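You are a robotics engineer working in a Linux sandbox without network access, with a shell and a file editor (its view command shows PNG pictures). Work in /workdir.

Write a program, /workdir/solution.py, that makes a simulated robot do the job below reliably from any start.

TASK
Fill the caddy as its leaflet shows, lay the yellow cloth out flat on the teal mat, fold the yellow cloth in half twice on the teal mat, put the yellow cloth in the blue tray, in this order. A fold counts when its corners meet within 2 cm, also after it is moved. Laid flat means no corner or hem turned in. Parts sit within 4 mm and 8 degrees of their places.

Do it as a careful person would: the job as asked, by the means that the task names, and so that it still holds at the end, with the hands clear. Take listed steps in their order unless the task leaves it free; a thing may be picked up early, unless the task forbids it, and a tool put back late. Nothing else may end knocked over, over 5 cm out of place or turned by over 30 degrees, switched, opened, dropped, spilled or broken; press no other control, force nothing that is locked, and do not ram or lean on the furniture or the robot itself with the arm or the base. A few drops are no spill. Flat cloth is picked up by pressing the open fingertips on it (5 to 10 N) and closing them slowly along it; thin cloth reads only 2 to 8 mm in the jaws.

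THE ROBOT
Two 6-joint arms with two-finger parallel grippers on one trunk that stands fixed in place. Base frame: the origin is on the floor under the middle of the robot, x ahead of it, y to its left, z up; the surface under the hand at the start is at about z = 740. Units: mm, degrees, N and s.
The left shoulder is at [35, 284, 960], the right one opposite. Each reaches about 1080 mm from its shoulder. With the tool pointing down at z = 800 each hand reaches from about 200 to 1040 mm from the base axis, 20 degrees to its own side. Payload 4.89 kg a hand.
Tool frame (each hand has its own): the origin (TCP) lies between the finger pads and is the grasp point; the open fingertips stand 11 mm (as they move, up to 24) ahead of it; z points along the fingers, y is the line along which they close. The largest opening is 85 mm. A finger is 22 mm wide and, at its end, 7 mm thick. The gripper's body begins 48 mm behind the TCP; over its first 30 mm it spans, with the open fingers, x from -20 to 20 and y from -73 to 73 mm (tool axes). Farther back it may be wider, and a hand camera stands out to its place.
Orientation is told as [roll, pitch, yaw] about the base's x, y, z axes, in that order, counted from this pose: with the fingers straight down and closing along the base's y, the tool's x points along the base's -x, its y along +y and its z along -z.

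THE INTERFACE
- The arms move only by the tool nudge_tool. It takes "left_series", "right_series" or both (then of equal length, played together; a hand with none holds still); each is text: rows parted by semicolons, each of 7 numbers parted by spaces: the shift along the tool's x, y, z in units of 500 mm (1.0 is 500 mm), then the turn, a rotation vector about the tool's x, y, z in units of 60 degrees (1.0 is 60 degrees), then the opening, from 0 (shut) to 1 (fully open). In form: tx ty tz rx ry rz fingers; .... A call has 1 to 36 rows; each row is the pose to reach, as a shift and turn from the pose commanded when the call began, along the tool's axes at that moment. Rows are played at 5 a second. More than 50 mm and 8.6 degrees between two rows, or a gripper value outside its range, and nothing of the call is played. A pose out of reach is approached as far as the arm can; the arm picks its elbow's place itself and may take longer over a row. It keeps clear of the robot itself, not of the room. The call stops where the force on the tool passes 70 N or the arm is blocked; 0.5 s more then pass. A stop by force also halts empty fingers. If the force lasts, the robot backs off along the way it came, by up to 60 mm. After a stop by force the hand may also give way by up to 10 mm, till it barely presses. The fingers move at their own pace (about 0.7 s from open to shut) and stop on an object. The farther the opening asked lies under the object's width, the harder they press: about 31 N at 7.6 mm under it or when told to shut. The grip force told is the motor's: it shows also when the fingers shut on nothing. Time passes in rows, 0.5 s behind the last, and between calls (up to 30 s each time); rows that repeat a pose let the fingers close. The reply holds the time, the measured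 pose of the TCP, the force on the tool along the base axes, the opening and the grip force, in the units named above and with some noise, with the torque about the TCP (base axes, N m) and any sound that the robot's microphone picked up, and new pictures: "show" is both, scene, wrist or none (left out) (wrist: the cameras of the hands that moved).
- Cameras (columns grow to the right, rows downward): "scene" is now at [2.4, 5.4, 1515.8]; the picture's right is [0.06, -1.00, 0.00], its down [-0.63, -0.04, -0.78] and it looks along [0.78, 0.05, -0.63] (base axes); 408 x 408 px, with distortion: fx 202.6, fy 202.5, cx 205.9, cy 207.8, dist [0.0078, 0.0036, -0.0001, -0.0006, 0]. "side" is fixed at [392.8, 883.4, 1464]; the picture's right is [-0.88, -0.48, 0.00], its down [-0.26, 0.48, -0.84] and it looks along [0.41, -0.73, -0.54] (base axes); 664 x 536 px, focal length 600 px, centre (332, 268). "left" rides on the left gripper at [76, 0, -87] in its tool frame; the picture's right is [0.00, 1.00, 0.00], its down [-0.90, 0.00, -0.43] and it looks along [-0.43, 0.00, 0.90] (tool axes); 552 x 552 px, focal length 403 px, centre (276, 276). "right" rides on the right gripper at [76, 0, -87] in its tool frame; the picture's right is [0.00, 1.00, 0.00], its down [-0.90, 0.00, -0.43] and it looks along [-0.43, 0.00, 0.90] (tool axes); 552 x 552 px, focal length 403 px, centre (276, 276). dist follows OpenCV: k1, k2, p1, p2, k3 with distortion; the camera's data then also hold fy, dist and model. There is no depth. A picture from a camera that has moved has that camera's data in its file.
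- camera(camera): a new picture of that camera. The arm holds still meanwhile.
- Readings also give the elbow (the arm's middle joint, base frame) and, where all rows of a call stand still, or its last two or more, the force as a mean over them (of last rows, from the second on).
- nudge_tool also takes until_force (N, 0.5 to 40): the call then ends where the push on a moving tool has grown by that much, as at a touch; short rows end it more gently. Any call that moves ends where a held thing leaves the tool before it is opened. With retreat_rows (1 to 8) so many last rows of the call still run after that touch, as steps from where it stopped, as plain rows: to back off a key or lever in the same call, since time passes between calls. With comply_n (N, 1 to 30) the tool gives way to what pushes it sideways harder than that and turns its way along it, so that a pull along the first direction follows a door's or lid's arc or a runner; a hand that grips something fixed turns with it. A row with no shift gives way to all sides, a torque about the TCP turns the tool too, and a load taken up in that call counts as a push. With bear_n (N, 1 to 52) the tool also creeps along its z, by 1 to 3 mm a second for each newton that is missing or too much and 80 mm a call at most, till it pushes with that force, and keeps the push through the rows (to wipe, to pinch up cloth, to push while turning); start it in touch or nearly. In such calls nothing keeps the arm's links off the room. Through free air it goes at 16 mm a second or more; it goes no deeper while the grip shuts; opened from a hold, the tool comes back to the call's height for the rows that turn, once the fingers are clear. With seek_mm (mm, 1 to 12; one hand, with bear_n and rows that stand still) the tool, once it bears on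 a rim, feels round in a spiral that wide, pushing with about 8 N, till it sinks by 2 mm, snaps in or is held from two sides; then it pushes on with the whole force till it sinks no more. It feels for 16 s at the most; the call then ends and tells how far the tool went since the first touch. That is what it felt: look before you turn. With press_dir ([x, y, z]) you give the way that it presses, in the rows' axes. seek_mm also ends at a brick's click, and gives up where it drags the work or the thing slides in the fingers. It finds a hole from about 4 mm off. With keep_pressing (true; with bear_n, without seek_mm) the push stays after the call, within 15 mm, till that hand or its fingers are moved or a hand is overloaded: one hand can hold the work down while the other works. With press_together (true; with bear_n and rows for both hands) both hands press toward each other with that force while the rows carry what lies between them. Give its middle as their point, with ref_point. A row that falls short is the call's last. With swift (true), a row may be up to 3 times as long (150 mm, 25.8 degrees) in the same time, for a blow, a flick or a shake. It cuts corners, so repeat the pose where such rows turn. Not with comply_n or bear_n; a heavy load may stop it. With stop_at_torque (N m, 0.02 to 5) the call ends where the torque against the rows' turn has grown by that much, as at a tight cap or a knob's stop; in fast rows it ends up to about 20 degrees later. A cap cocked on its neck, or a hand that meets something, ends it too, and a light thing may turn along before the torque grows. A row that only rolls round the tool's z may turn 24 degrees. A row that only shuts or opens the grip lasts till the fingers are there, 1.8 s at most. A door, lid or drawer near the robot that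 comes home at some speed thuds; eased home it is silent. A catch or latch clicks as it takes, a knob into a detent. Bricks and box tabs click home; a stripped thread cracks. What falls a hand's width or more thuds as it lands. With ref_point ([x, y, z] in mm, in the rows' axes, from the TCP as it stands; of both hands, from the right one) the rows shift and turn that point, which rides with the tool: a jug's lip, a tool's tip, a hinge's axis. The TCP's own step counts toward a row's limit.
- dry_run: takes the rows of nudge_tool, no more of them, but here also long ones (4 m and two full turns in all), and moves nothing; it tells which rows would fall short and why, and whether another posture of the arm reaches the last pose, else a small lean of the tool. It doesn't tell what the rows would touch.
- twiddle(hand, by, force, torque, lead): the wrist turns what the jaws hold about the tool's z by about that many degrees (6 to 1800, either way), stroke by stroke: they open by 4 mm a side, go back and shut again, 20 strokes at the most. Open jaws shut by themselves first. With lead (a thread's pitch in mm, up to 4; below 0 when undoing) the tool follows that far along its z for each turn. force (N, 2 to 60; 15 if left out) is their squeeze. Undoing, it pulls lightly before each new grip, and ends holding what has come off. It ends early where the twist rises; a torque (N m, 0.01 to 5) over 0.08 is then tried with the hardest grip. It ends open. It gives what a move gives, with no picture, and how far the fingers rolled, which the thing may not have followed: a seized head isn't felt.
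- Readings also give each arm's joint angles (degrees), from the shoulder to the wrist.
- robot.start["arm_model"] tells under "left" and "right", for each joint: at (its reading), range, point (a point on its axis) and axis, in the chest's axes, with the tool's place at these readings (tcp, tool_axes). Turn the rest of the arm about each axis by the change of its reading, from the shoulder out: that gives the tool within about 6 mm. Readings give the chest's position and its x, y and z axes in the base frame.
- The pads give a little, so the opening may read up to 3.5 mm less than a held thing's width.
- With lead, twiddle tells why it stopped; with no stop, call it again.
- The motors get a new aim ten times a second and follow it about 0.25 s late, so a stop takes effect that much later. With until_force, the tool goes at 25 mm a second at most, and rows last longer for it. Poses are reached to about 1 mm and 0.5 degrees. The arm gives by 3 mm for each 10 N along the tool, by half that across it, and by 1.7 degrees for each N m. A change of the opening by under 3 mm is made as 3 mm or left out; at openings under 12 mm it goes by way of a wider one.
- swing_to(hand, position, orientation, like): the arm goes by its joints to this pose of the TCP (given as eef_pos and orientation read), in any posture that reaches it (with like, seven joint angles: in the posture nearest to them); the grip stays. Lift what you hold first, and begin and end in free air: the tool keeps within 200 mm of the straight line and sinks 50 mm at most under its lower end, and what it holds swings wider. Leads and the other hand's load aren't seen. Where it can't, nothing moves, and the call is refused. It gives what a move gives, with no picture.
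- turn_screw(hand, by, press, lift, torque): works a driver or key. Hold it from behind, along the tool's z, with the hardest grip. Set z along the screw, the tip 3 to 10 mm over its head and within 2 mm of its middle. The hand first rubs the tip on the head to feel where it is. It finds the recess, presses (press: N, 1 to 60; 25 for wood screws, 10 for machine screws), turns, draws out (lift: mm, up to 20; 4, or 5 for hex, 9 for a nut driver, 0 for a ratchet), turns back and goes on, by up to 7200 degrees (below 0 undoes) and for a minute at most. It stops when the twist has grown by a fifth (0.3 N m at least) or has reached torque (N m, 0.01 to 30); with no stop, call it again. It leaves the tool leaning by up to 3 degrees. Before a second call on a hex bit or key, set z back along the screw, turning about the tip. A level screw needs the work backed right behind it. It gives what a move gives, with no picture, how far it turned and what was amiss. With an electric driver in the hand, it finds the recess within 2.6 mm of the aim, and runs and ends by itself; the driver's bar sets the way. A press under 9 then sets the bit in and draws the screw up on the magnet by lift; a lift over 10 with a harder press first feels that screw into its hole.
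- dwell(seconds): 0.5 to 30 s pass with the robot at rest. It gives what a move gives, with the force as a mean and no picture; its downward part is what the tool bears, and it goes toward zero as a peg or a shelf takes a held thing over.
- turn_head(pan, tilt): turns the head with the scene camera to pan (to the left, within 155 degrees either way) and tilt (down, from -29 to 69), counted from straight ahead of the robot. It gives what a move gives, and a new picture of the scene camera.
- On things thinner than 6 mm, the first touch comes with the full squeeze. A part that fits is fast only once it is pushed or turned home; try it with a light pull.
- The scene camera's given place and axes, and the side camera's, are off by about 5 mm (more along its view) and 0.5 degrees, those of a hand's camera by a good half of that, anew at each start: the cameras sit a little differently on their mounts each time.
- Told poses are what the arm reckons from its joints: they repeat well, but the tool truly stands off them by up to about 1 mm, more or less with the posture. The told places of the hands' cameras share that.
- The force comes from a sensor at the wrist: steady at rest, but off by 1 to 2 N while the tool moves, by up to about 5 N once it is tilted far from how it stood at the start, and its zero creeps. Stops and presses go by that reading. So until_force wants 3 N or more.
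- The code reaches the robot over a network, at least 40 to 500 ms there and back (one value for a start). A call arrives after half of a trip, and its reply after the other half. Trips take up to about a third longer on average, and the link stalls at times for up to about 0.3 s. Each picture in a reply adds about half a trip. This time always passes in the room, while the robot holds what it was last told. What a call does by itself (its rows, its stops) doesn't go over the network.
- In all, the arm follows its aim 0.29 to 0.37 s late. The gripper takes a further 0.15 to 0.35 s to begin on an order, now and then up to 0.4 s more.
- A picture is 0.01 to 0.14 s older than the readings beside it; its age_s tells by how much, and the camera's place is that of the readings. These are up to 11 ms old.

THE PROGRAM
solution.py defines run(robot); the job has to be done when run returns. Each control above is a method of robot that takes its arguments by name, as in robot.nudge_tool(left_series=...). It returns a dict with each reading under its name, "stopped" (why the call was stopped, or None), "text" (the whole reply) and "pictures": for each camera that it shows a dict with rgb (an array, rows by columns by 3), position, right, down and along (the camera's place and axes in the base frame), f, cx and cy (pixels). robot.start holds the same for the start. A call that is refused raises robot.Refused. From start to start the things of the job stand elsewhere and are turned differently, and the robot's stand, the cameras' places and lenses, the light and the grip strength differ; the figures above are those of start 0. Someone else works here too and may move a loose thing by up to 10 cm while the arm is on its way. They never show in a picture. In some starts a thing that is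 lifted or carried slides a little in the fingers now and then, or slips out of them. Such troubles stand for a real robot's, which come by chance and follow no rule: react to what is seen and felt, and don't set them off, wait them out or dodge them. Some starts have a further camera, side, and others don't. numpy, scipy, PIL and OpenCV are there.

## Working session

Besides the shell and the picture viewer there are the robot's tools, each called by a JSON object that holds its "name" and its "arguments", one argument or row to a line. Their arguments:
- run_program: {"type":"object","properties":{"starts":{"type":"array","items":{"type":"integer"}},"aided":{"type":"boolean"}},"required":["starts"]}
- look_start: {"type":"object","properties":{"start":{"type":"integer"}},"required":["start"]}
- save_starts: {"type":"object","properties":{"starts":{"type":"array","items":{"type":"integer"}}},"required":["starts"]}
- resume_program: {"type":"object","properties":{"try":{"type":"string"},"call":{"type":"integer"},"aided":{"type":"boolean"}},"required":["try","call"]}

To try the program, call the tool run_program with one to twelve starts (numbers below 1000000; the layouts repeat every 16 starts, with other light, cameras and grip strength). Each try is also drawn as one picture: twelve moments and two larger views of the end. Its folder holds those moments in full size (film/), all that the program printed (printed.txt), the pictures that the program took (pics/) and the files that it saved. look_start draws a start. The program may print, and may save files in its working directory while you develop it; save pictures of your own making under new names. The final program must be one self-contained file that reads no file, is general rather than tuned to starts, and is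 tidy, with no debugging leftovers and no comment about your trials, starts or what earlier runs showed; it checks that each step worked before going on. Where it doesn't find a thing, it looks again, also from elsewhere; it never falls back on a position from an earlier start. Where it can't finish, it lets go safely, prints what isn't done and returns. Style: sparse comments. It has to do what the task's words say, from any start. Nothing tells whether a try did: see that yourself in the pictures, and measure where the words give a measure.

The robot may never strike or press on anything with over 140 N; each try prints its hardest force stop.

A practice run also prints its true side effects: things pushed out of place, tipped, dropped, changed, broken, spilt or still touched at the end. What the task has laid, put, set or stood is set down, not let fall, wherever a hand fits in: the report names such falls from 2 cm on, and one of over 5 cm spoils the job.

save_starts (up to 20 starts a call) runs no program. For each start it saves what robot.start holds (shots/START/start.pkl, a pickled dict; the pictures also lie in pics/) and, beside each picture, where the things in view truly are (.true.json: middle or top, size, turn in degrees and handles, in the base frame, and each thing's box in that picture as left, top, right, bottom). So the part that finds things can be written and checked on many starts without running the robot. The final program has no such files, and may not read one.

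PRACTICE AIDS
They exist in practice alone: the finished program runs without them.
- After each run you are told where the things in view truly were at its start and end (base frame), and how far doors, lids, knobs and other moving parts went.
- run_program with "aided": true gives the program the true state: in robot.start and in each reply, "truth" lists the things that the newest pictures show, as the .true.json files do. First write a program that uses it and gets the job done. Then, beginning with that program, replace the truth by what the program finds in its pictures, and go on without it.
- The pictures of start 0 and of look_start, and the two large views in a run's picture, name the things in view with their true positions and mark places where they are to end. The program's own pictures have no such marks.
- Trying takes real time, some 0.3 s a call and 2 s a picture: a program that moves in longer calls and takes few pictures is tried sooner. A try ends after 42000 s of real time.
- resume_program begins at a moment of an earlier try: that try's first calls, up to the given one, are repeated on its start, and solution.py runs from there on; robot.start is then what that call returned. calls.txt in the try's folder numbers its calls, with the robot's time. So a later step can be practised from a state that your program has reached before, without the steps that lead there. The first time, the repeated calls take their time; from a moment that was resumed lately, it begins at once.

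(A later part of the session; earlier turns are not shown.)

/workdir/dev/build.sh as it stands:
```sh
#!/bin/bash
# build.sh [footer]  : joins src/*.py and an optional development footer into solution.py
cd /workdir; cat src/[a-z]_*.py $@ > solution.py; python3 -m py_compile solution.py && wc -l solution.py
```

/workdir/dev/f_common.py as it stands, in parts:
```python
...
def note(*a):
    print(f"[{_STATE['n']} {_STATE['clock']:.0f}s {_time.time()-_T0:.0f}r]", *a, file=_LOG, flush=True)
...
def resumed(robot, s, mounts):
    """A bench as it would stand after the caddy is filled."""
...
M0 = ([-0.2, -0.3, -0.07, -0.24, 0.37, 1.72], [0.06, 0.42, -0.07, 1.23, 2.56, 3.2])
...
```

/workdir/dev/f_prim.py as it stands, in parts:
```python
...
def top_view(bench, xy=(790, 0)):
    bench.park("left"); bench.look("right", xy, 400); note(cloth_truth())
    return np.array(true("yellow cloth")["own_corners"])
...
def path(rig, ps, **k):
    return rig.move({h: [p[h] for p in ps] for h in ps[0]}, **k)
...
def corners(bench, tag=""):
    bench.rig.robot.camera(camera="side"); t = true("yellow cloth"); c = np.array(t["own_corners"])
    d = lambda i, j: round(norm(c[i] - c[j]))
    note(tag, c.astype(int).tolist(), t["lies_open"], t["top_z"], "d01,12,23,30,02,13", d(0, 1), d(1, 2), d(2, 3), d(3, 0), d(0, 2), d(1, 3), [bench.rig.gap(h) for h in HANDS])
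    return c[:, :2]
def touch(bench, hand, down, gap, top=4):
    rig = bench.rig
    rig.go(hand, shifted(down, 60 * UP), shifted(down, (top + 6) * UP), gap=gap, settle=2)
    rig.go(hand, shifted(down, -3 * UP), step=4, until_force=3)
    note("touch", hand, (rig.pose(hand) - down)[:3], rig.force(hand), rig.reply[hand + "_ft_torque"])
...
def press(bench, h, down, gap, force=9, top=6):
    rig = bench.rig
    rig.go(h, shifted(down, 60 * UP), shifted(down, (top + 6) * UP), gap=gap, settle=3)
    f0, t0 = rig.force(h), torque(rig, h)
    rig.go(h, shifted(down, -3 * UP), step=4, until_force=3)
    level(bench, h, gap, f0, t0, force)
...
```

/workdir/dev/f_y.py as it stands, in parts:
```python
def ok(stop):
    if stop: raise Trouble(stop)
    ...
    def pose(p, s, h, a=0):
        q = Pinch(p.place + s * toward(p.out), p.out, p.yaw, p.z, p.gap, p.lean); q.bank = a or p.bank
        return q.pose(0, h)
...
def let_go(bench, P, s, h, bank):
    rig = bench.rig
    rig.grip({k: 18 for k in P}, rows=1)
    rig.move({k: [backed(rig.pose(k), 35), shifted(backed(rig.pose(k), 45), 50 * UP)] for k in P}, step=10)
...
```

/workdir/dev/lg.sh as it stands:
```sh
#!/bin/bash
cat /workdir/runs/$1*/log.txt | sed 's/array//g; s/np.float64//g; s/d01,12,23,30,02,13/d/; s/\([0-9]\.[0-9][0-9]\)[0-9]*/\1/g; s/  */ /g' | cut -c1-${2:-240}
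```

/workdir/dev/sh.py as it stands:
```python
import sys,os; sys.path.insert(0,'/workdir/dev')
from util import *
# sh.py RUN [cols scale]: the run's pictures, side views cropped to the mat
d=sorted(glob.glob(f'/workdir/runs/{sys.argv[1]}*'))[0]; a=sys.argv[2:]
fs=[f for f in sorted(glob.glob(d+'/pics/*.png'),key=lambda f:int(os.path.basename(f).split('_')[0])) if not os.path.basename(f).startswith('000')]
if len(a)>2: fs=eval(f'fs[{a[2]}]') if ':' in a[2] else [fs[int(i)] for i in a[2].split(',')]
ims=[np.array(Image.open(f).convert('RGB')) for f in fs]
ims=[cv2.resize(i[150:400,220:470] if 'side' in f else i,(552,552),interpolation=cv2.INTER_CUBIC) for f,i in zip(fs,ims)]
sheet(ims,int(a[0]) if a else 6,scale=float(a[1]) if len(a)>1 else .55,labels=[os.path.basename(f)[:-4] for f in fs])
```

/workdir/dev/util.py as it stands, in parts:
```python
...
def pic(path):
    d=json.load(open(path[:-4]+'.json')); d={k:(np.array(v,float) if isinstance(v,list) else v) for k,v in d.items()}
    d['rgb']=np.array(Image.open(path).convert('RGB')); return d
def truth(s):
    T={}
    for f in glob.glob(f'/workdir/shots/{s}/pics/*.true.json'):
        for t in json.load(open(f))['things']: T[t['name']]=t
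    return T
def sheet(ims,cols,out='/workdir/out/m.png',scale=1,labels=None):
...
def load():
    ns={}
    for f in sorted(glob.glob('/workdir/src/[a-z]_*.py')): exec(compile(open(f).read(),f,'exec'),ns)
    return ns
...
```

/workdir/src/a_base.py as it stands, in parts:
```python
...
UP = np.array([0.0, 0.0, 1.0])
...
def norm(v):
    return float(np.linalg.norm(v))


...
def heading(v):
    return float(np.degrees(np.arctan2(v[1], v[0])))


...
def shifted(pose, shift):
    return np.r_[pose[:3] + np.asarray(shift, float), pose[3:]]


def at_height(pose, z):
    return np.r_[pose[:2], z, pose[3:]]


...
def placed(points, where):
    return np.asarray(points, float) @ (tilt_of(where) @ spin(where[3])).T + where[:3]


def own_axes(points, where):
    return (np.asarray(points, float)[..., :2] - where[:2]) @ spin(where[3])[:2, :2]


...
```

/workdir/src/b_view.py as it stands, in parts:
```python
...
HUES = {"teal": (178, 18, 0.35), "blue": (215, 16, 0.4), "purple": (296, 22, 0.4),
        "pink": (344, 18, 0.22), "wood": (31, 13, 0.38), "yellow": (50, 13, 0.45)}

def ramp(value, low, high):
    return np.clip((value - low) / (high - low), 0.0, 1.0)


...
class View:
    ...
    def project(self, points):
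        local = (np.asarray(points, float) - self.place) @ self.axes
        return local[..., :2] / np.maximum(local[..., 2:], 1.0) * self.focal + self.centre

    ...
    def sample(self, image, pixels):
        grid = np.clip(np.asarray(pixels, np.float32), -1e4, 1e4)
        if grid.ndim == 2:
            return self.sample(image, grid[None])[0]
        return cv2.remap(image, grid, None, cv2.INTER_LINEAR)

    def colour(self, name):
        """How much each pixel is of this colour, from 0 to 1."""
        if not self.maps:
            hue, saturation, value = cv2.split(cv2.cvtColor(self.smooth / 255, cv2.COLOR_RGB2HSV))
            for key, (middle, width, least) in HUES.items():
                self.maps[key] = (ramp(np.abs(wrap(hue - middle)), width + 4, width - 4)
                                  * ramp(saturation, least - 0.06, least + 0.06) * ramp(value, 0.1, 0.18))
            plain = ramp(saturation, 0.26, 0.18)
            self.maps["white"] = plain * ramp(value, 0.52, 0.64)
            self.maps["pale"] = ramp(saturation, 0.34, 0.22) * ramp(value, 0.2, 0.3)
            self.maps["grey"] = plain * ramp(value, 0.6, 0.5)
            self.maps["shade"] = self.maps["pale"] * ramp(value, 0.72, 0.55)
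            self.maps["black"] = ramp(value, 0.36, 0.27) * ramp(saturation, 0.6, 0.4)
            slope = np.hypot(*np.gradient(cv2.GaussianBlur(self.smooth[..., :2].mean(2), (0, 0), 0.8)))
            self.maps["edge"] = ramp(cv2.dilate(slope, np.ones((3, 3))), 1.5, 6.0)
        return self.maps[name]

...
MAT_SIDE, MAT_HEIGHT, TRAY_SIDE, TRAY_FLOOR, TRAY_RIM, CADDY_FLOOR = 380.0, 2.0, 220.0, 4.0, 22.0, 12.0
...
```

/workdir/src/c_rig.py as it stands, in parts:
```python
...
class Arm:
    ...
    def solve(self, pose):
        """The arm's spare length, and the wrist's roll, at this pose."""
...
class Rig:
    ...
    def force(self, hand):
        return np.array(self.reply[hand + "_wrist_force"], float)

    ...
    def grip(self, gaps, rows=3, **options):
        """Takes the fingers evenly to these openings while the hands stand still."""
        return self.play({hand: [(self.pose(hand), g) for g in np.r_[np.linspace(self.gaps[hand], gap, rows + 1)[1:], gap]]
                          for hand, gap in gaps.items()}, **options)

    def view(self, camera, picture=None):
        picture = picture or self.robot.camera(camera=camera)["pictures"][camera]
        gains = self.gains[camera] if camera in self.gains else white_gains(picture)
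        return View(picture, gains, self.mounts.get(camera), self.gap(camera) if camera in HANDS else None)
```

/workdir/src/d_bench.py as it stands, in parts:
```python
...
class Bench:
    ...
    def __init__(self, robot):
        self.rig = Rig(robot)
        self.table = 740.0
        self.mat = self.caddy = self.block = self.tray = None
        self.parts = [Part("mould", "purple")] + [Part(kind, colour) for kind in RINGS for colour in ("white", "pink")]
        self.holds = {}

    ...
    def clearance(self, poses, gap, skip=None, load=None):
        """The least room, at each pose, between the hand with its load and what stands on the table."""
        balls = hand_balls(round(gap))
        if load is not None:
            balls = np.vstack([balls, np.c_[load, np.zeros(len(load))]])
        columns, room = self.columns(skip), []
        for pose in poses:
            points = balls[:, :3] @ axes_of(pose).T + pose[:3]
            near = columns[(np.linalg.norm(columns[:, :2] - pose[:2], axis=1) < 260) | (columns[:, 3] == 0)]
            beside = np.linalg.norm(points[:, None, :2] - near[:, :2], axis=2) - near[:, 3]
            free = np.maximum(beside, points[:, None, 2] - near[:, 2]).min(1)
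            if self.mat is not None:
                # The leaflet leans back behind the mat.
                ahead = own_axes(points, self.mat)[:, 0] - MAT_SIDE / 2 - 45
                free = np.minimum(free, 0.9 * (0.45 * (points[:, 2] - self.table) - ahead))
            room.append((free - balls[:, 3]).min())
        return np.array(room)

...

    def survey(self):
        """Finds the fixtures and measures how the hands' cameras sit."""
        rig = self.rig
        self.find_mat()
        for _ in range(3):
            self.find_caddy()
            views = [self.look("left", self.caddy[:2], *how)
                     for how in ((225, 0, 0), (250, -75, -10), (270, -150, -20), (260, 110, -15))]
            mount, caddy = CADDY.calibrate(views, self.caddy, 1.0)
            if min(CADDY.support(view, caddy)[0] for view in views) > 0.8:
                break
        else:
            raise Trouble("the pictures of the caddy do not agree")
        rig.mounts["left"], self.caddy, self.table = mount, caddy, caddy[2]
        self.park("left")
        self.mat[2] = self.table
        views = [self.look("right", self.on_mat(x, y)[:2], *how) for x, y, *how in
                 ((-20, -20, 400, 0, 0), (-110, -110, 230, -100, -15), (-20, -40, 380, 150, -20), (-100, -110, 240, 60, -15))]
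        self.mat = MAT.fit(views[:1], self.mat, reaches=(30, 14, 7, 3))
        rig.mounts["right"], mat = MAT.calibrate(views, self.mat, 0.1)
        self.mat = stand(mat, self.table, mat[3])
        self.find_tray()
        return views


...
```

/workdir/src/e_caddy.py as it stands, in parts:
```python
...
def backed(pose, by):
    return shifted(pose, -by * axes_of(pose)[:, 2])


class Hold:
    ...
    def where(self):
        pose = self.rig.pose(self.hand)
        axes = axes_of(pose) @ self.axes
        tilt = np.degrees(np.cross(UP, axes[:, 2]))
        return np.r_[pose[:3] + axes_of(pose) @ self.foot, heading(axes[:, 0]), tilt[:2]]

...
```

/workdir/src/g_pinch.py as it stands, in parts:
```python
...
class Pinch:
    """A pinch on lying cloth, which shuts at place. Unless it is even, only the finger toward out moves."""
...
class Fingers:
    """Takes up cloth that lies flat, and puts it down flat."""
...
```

View /workdir/out/m.png

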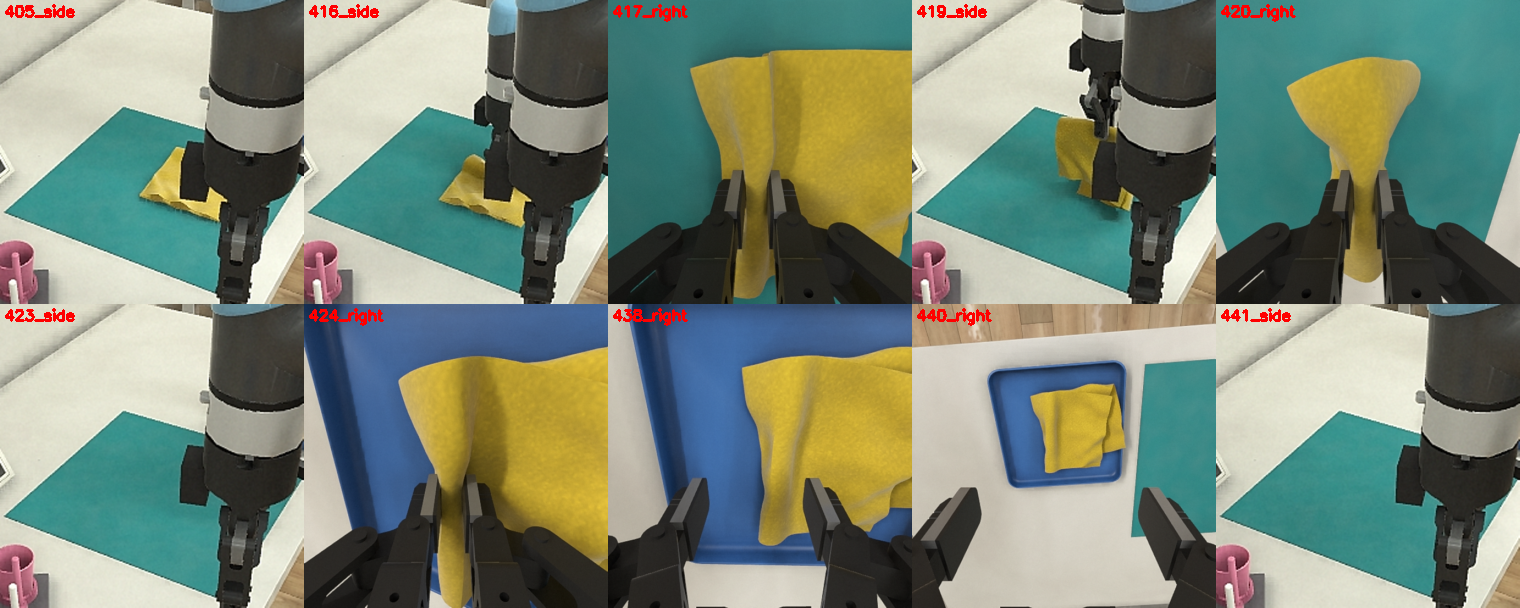

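```bash
cd /workdir && python3 - <<'E'
import sys; sys.path.insert(0,'/workdir/dev')
from util import *
N=load(); ims=[]
for s in range(16):
    p=pic(f'shots/{s}/pics/'+[f for f in __import__('os').listdir(f'shots/{s}/pics') if f.endswith('scene.png')][0])
    v=N['View'](p,N['white_gains'](p)); y0=truth(s)['teal mat']['top'][1]
    xs=np.arange(520,640,1.); g=np.stack(np.meshgrid(xs,np.arange(-100,100,4.)+y0*0),-1); g=np.dstack([g,np.full(g.shape[:2],740.)])
    c=v.sample(v.smooth,v.project(g)); prof=np.median(c[...,2],0); d=np.gradient(prof)
    print(s,xs[np.argmax(d[:95])],end='; ')
    if s%3==0: ims.append(p['rgb'])
p=pic('runs/031_start0/pics/380_right.png'); v=N['View'](p,(1,1,1),np.array([0.06, 0.42, -0.07, 1.23, 2.56, 3.2]),85)
g=np.stack(np.meshgrid(xs,np.arange(60,160,4.)),-1); g=np.dstack([g,np.full(g.shape[:2],740.)]); print(np.median(v.sample(v.smooth,v.project(g))[...,2],0).astype(int)[50:85])
sheet(ims,3,scale=1)
E
```

```text
0 572.0; 1 552.0; 2 567.0; 3 555.0; 4 556.0; 5 574.0; 6 557.0; 7 574.0; 8 563.0; 9 569.0; 10 562.0; 11 557.0; 12 558.0; 13 552.0; 14 555.0; 15 549.0; [ 99  98  97  98  98  98  98  99  99  99  98 105 144 197 213 212 212 212
 212 212 212 212 212 211 211 212 212 211 211 211 211 211 211 211 212]
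```

View /workdir/out/m.png

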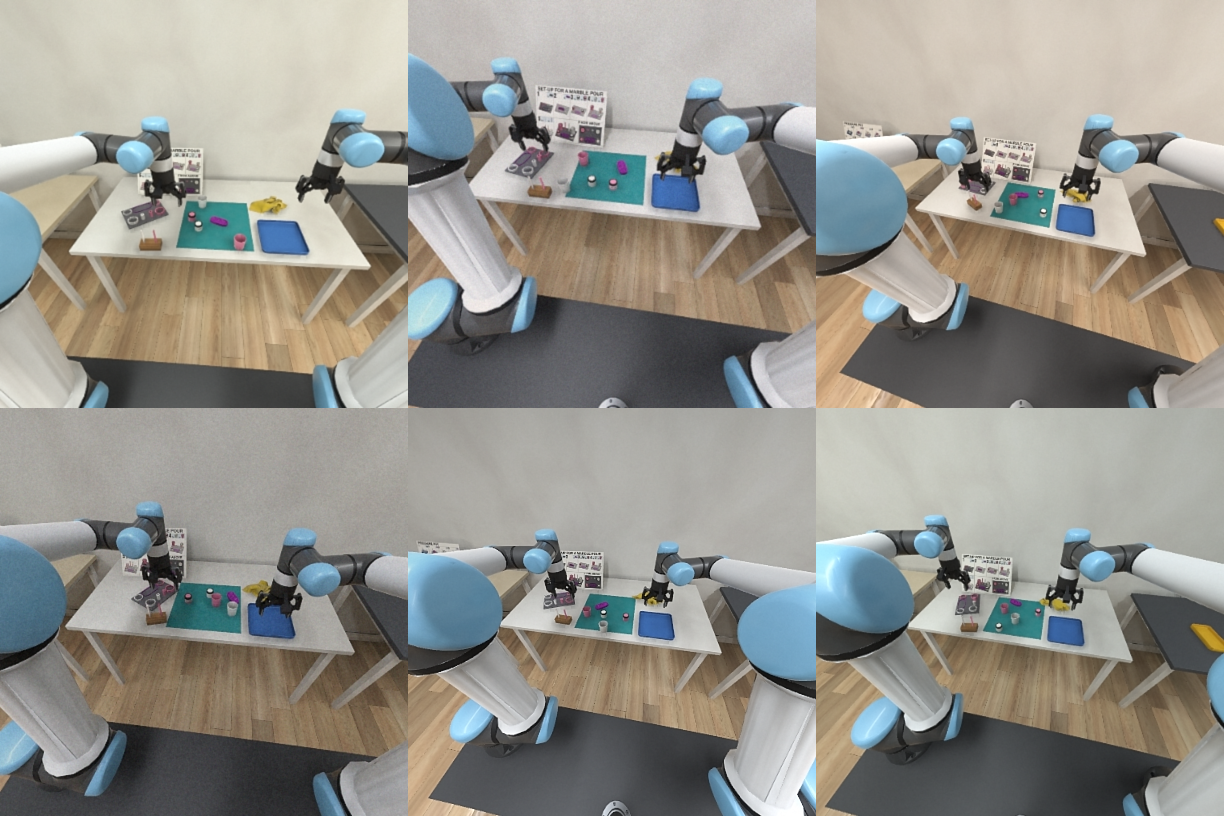

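```bash
cd /workdir && cat >> dev/f_y.py <<'E'
def by_edge(bench, F, near, y, edge=581, over=27, back=38, h="right"):
    rig = bench.rig
    p = Pinch((near + back, y), -90, 0, 748, 72, even=True); P = {h: p}
    rig.go(h, at_height(rig.pose(h), max(860, rig.pose(h)[2])), p.pose(72, 70), gap=72)
    F.touch(P, {h: 72}); F.press(P, {h: 72}, 5)
    here = rig.pose(h); ok(rig.go(h, here, shifted(here, (edge - over - near, 0, 0)), step=6, bear_n=5)); note(rig.force(h), rig.pose(h) - here)
    rig.go(h, shifted(rig.pose(h), 120 * UP), step=15, settle=2); corners(bench, "slid"); rig.view(h)
    q = Pinch((edge - 9, y), 180, 90, 742, 36, even=True); q.bank = 62
    goal = q.pose(0); note(goal, rig.arms[h].solve(goal))
    rig.go(h, shifted(backed(goal, 70), 50 * UP), backed(goal, 50), gap=36, settle=2); rig.view(h)
    ok(rig.go(h, goal, step=8, settle=2)); rig.view(h)
    rig.grip({h: 0}, rows=6); rig.grip({h: 0}, rows=2); corners(bench, "gripped"); rig.view(h)
    q.place = np.array([edge - 9., y]); L = 125
    def go(ways, step=16):
        ps = []
        for xy, z, b in ways: q.place = np.array(xy, float); q.bank = b; ps.append(q.pose(0, z))
        ok(rig.go(h, *ps, step=step, settle=2))
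    go([((edge + 5, y), 30, 55), ((edge + 60, y), 110, 30), ((edge + 90, y), L + 60, 10)]); corners(bench, "hang"); rig.view(h)
    tx, ty = bench.tray[:2]; q.z = 744
    go([((tx + 150, ty), L + 60, 15)], 30)
    go([((tx + 125, ty), L + 22, 15), ((tx + 50, ty), L - 20, 20), ((tx - 45, ty), 10, 38)]); corners(bench, "laid"); rig.view(h)
    let_go(bench, {h: q}, 0, 0, 0)
    top_view(bench, bench.tray[:2]); return corners(bench, "tray")
E
cat > dev/f_x.py <<'E'
def run(robot):
  try:
    bench = resumed(robot, 0, M0); rig = bench.rig; F = Fingers(rig)
    by_edge(bench, F, 700, -24)
  except Exception:
        note(_tb.format_exc()); print(_tb.format_exc()[-100:])
E
dev/build.sh dev/f_common.py dev/f_prim.py dev/f_y.py dev/f_x.py; python3 - <<'E'
import sys; sys.path.insert(0,'/workdir/dev')
from util import *
import pickle
N=load(); st=pickle.load(open('shots/0/start.pkl','rb')); A=N['Arm'](st,'right')
for y in (-224,-24,176):
  q=N['Pinch']((572,y),180,90,742,36,even=True); q.bank=62; g=q.pose(0); print(g.round(1),N['axes_of'](g)[:,2].round(2),A.solve(g))
E
```

```text
1542 solution.py
[ 550.6 -224.   753.4   90.    -0.   -62. ] [ 0.88 -0.   -0.47] (np.float64(496.9655911609489), np.float64(84.28535464107696))
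[550.6 -24.  753.4  90.   -0.  -62. ] [ 0.88 -0.   -0.47] (np.float64(372.89924750921324), np.float64(69.22583155604639))
[550.6 176.  753.4  90.   -0.  -62. ] [ 0.88 -0.   -0.47] (np.float64(216.13779828896145), np.float64(57.78002060488044))
```

{"name": "resume_program", "arguments": {
  "try": "031_start0",
  "call": 343,
  "aided": true
}}

```text
start 0: the program ran to its end; ended at 861 s after 28 calls; force stops 0; side effects: none; picture: runs/033_start0/film.png
truly, at the start (base frame, mm): pouring caddy middle [871.0, 415.0, 762.0], turned 125.0 degrees; three-well mould middle [823.0, -18.0, 750.0], turned 68.0 degrees; pink silicone cup middle [654.0, -118.0, 773.0], turned -98.0 degrees; pink mica pot middle [838.0, 134.0, 762.0], turned 105.0 degrees; pink stirring rod middle [633.0, 283.0, 800.0], turned 4.0 degrees; white silicone cup middle [962.0, 85.0, 773.0], turned 92.0 degrees; white mica pot middle [765.0, 91.0, 762.0], turned -23.0 degrees; white stirring rod middle [629.0, 339.0, 800.0], turned 4.0 degrees; yellow cloth middle [979.0, -329.0, 760.0], its own corners [[910.0, -360.0, 743.0], [994.0, -433.0, 750.0], [1000.0, -312.0, 784.0], [946.0, -191.0, 741.0]], 27% lying open; teal mat top [820.0, 0.0, 742.0], turned -90.0 degrees; pour tray top [730.0, -335.0, 744.0], turned -90.0 degrees; rod block middle [631.0, 311.0, 757.0], turned -86.0 degrees; blue tray middle [730.0, -335.0, 751.0], turned -90.0 degrees
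truly, at the end (base frame, mm): pouring caddy middle [872.0, 413.0, 762.0], turned 125.0 degrees; three-well mould middle [909.0, 440.0, 760.0], turned 125.0 degrees; pink silicone cup middle [882.0, 325.0, 783.0], turned -74.0 degrees; pink mica pot middle [959.0, 369.0, 772.0], turned 103.0 degrees; pink stirring rod middle [844.0, 365.0, 807.0], turned 56.0 degrees; white silicone cup middle [792.0, 454.0, 783.0], turned 78.0 degrees; white mica pot middle [862.0, 511.0, 772.0], turned -18.0 degrees; white stirring rod middle [818.0, 404.0, 807.0], turned 18.0 degrees; yellow cloth middle [742.0, -332.0, 747.0], its own corners [[810.0, -259.0, 750.0], [806.0, -268.0, 750.0], [807.0, -267.0, 745.0], [810.0, -257.0, 749.0]], 25% lying open; teal mat top [820.0, 0.0, 742.0], turned -90.0 degrees; pour tray top [730.0, -335.0, 744.0], turned -90.0 degrees; rod block middle [631.0, 311.0, 757.0], turned -86.0 degrees; blue tray middle [730.0, -335.0, 751.0], turned -90.0 degrees
```

```bash
cd /workdir && dev/lg.sh 033 200 | grep -v -E ", \{\}"; python3 dev/sh.py 033 5 0.55 -15:
```

```text
[3 812s 10r] press right 1.5 0.11 0.0 744.9
[4 814s 19r] press right 5.6 0.06 0.0 744.9
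[5 820s 50r] [1.3 0. 4.6] [-145.5 -0.1 -2.1 -0. 0.1 0.1]
[7 823s 57r] slid [[700, 49, 748], [694, 44, 749], [700, 33, 743], [700, 50, 747]] 0.27 759.0 d 8 14 17 1 17 9 [85.3, 72.4]
[8 823s 58r] [550.64 -24. 753.36 90. -0. -62. ] ((372.89), (69.22))
[15 836s 86r] gripped [[699, 49, 748], [693, 44, 749], [700, 33, 743], [699, 50, 747]] 0.27 759.0 d 8 14 17 1 17 9 [85.3, 12.2]
[18 841s 114r] hang [[675, 35, 795], [678, 29, 805], [662, 26, 796], [670, 36, 795]] 0.09 944.0 d 12 19 13 5 16 15 [85.3, 11.6]
[22 850s 163r] laid [[810, -259, 750], [806, -268, 750], [807, -267, 745], [809, -257, 749]] 0.25 771.0 d 10 5 11 2 10 11 [85.3, 11.6]
[28 860s 183r] tray [[810, -259, 750], [806, -268, 750], [807, -267, 745], [810, -257, 749]] 0.25 760.0 d 10 5 11 2 10 12 [85.3, 85.3]
```

View /workdir/out/m.png

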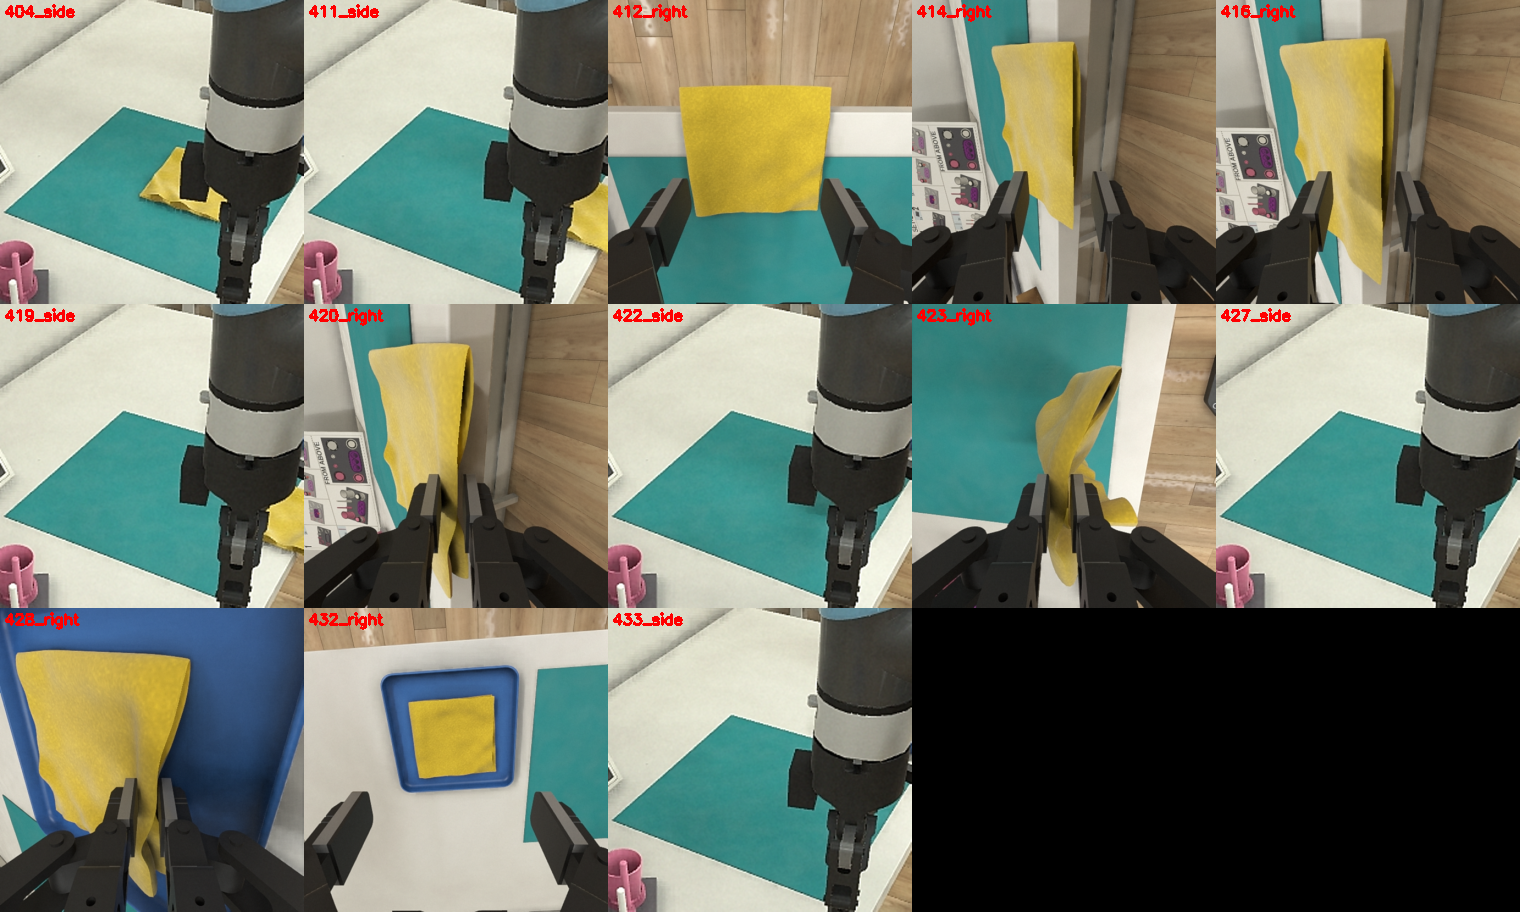

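```bash
cd /workdir && python3 - <<'E'
s=open('src/b_view.py').read()
s=s.replace('''"pink": (344, 18, 0.22), "wood": (31, 13, 0.38), "yellow": (50, 13, 0.45)}''','''"pink": (344, 18, 0.22), "wood": (31, 13, 0.38)}''')
s=s.replace('''            plain = ramp(saturation, 0.26, 0.18)
''','''            red, green, blue = cv2.split(self.smooth)
            self.maps["yellow"] = (ramp((np.minimum(red, green) - blue) / (red + green + blue + 30), 0.07, 0.13)
                                   * ramp(green / (red + 1), 0.66, 0.72))
            plain = ramp(saturation, 0.26, 0.18)
''')
open('src/b_view.py','w').write(s)
s=open('src/d_bench.py').read()
s=s.replace('''                ahead = own_axes(points, self.mat)[:, 0] - MAT_SIDE / 2 - 45
                free = np.minimum(free, 0.9 * (0.45 * (points[:, 2] - self.table) - ahead))
''','''                ahead, aside = (own_axes(points, self.mat) - (MAT_SIDE / 2 + 45, -110)).T
                free = np.minimum(free, np.maximum(0.9 * (0.45 * (points[:, 2] - self.table) - ahead), -aside))
''')
s=s.replace("        self.mat = self.caddy = self.block = self.tray = None","        self.mat = self.caddy = self.block = self.tray = self.edge = None")
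s=s.replace('''    def survey(self):''','''    def find_edge(self, views):
        """How far the table's near edge lies from the mat's middle."""
        steps = -MAT_SIDE / 2 - np.arange(6.0, 200.0)
        grid = np.stack(np.meshgrid(steps, np.arange(-180.0, 180.0, 6.0), [0.0]), -1)[:, :, 0]
        found = []
        for view in views:
            pixels = view.project(placed(grid, self.mat))
            pale, seen = view.sample(view.colour("white"), pixels) > 0.5, view.sample(view.clear, pixels) > 0.9
            for row, shown in zip(pale, seen):
                k = np.argmin(row)
                if k > 5 and shown[:k + 8].all() and not row[k:k + 8].any() and own_axes(view.place, self.mat)[0] > steps[k] + 5:
                    found.append(steps[k] + 0.5)
        return float(np.median(found)) if len(found) >= 10 else None

    def survey(self):''')
open('src/d_bench.py','w').write(s)
E
cat > src/f_outline.py <<'E'

# ---------------------------------------------------------------- seeing the cloth

CLOTH_SIDE = 290.0


def left_of(v):
    return np.array([-v[1], v[0]])


class Corner:
    """A corner of an anticlockwise outline, with the straight edges that leave it forward and backward."""

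    def __init__(self, points, k):
        self.edges, self.runs, middles = [], [], []
        for way in (1, -1):
            line = points[(k + way * np.arange(5, 150)) % len(points)]
            middle = line[:35].mean(0)
            edge = np.linalg.svd(line[:35] - middle)[2][0]
            edge *= np.sign(edge @ (line[34] - line[0]))
            astray = np.abs((line - middle) @ left_of(edge)) > 3 + 0.1 * np.arange(len(line))
            self.edges.append(edge), middles.append(middle), self.runs.append(5 + np.argmax(np.r_[astray, True]))
        self.angle = (heading(self.edges[1]) - heading(self.edges[0])) % 360
        self.out = heading(-self.edges[0] - self.edges[1])
        along = np.linalg.lstsq(np.c_[self.edges[0], -self.edges[1]], middles[1] - middles[0], rcond=None)[0]
        meeting = middles[0] + along[0] * self.edges[0]
        self.blunt = float(np.linalg.norm(points - meeting, axis=1).min())
        self.tip = meeting if self.blunt < 6 else points[k]
        # How much it looks like one of the cloth's own corners, lying flat.
        self.merit = (ramp(abs(self.angle - 86), 48, 10) * ramp(self.blunt, 14, 3)
                      * (0.3 + 0.7 * ramp(min(self.runs), 20, 70)))


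class Outline:
    """The cloth's outline on the table, from one or more pictures."""

    def __init__(self, bench, views, thickness=1.0):
        origin = bench.mat[:2] - (260, 700)
        ground = origin + np.stack(np.meshgrid(np.arange(640.0), np.arange(1040.0)), -1)
        places = np.dstack([ground, np.full(ground.shape[:2], bench.table + MAT_HEIGHT + thickness)])
        own = own_axes(ground, bench.mat)
        on_mat = np.abs(own).max(-1) < MAT_SIDE / 2 - 6
        cloth, seen = own[..., 0] > bench.edge + 3, np.zeros_like(on_mat)
        for view in views:
            pixels = view.project(places)
            yellow, teal, black = (view.sample(view.colour(name), pixels) for name in ("yellow", "teal", "black"))
            open_mat, hidden = (cv2.dilate(m, np.ones((7, 7))) > 0.5 for m in (np.maximum(yellow, teal), black))
            known = (view.sample(view.clear, pixels) > 0.9) & np.where(on_mat, open_mat, ~hidden | (yellow > 0.5))
            cloth &= (yellow > 0.5) | ~known
            seen |= known
        mask = cv2.morphologyEx((cloth & seen).astype(np.uint8), cv2.MORPH_OPEN, np.ones((2, 2)))
        contours = cv2.findContours(mask, cv2.RETR_EXTERNAL, cv2.CHAIN_APPROX_NONE)[0]
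        self.corners, self.area, self.whole = [], max(map(cv2.contourArea, contours), default=0.0), False
        self.found = self.area > 2500
        if not self.found:
            return
        contour = max(contours, key=cv2.contourArea)
        contour = contour[::int(np.sign(cv2.contourArea(contour, True))), 0].astype(float)
        contour = ndimage.gaussian_filter1d(contour, 1.5, axis=0, mode="wrap")
        lengths = np.r_[0, np.cumsum(np.linalg.norm(np.diff(contour, axis=0), axis=1))]
        cells = np.column_stack([np.interp(np.arange(lengths[-1]), lengths, c) for c in contour.T])
        self.points = cells + origin - 0.5
        self.middle = origin + np.argwhere(cv2.drawContours(0 * mask, [cells.astype(np.int32)], 0, 1, -1))[:, ::-1].mean(0)
        self.cut = ndimage.minimum_filter(seen, 7)[tuple(cells[:, ::-1].astype(int).T)] == 0
        self.whole = self.cut.sum() < 8
        self.share = self.area / CLOTH_SIDE ** 2
        ahead, back = (np.roll(self.points, k, 0) - self.points for k in (-16, 16))
        angles = np.degrees(np.arctan2(back[:, 1], back[:, 0]) - np.arctan2(ahead[:, 1], ahead[:, 0])) % 360
        peaks = (angles == ndimage.minimum_filter1d(angles, 31, mode="wrap")) & (angles < 140)
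        peaks &= ~ndimage.maximum_filter1d(self.cut, 61, mode="wrap")
        self.corners = [Corner(self.points, k) for k in np.flatnonzero(peaks)]

    def corner_near(self, xy, within):
        near = [corner for corner in self.corners if norm(corner.tip - xy) < within]
        return max(near, key=lambda corner: corner.merit - 0.01 * norm(corner.tip - xy), default=None)

    def box(self):
        """The tightest rectangle's corners: near left, near right, far right, far left."""
        box = cv2.boxPoints(cv2.minAreaRect(self.points.astype(np.float32))).astype(float)
        return np.array(sorted(box, key=lambda p: (heading(p - box.mean(0)) - 90) % 360))

    def quad(self):
        """The four corners in the order of box, each the outline's point that reaches farthest that way."""
        found = []
        for xy in self.box():
            corner = self.corner_near(xy, 30)
            found.append(corner.tip if corner else self.points[np.argmin(np.linalg.norm(self.points - xy, axis=1))])
        return np.array(found)

    def flat(self):
        corners = [self.corner_near(xy, 30) for xy in self.box()]
        return (self.share > 0.93 and all(c and c.blunt < 5 and abs(c.angle - 90) < 20 for c in corners)
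                and sides_of(self.quad()).min() > CLOTH_SIDE - 14)


def sides_of(quad):
    return np.linalg.norm(quad - np.roll(quad, -1, 0), axis=1)
E
python3 - <<'E'
import sys; sys.path.insert(0,'/workdir/dev')
from util import *
import types,time,os,pickle
N=load(); M=np.array([0.06, 0.42, -0.07, 1.23, 2.56, 3.2]); st=pickle.load(open('/workdir/shots/0/start.pkl','rb')); g=N['white_gains'](st['pictures']['right'])
B=types.SimpleNamespace(mat=N['stand']((820,0),740),table=740.,edge=-240); ims=[]
for f in ['031_start0/pics/352','031_start0/pics/380','031_start0/pics/401','030_start0/pics/350','030_start0/pics/428','029_start0/pics/351','028_start0/pics/361','033_start0/pics/432']:
    v=N['View'](pic(f'/workdir/runs/{f}_right.png'),g,M,85); t=time.time(); o=N['Outline'](B,[v]); 
    print(f,round(time.time()-t,2),N['Bench'].find_edge(B,[v]),round(o.share,3),o.whole,o.flat(),o.quad().round(0).tolist(),N['sides_of'](o.quad()).round(0),[(round(c.angle),round(c.blunt,1),round(c.merit,2)) for c in o.corners])
E
```

```text
031_start0/pics/352 0.19 -238.5 1.013 True False [[661.0, 146.0], [655.0, -145.0], [943.0, -140.0], [941.0, 149.0]] [291. 288. 289. 280.] [(109, 1.9, np.float64(0.66)), (100, 2.9, np.float64(0.85)), (97, 1.4, np.float64(0.96))]
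031_start0/pics/380 0.13 -238.5 0.51 True False [[705.0, 149.0], [705.0, -148.0], [847.0, -150.0], [844.0, 147.0]] [297. 142. 297. 139.] [(93, 2.5, np.float64(1.0)), (100, 2.9, np.float64(0.9)), (85, 1.9, np.float64(1.0)), (90, 0.8, np.float64(1.0))]
031_start0/pics/401 0.11 -238.5 0.263 True False [[701.0, 49.0], [704.0, -100.0], [856.0, -96.0], [845.0, 53.0]] [149. 152. 149. 144.] [(85, 2.7, np.float64(1.0)), (92, 0.9, np.float64(1.0)), (92, 1.4, np.float64(1.0)), (92, 1.6, np.float64(1.0))]
030_start0/pics/350 0.11 -238.5 0.915 False False [[690.0, 145.0], [651.0, -144.0], [907.0, -153.0], [932.0, 109.0]] [292. 256. 263. 245.] [(108, 1.5, np.float64(0.68)), (135, 0.5, np.float64(0.0)), (89, 0.5, np.float64(1.0))]
030_start0/pics/428 0.12 -239.5 0.266 True False [[747.0, 41.0], [747.0, -102.0], [882.0, -105.0], [878.0, 32.0]] [143. 135. 138. 131.] [(116, 0.8, np.float64(0.14)), (72, 5.7, np.float64(0.67)), (97, 1.4, np.float64(0.98)), (101, 3.4, np.float64(0.83)), (116, 0.3, np.float64(0.14))]
029_start0/pics/351 0.13 -238.5 0.927 True False [[680.0, 151.0], [679.0, -146.0], [932.0, -139.0], [944.0, 145.0]] [296. 253. 283. 264.] [(163, 0.9, np.float64(0.0)), (114, 1.2, np.float64(0.53)), (105, 2.1, np.float64(0.64)), (149, 0.6, np.float64(0.0)), (91, 5.2, np.float64(0.8)), (95, 1.1, np.float64(1.0))]
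028_start0/pics/361 0.13 -238.5 0.828 True False [[658.0, 131.0], [709.0, -141.0], [932.0, -136.0], [924.0, 149.0]] [277. 223. 285. 266.] [(113, 1.3, np.float64(0.56)), (106, 2.0, np.float64(0.62)), (83, 4.5, np.float64(0.54)), (121, 1.5, np.float64(0.11)), (104, 0.5, np.float64(0.8))]
033_start0/pics/432 0.13 -239.5 0.262 True False [[668.0, -262.0], [671.0, -408.0], [821.0, -409.0], [814.0, -258.0]] [146. 151. 151. 146.] [(88, 3.2, np.float64(0.98)), (92, 0.6, np.float64(1.0)), (88, 2.9, np.float64(1.0)), (92, 1.9, np.float64(1.0))]
```

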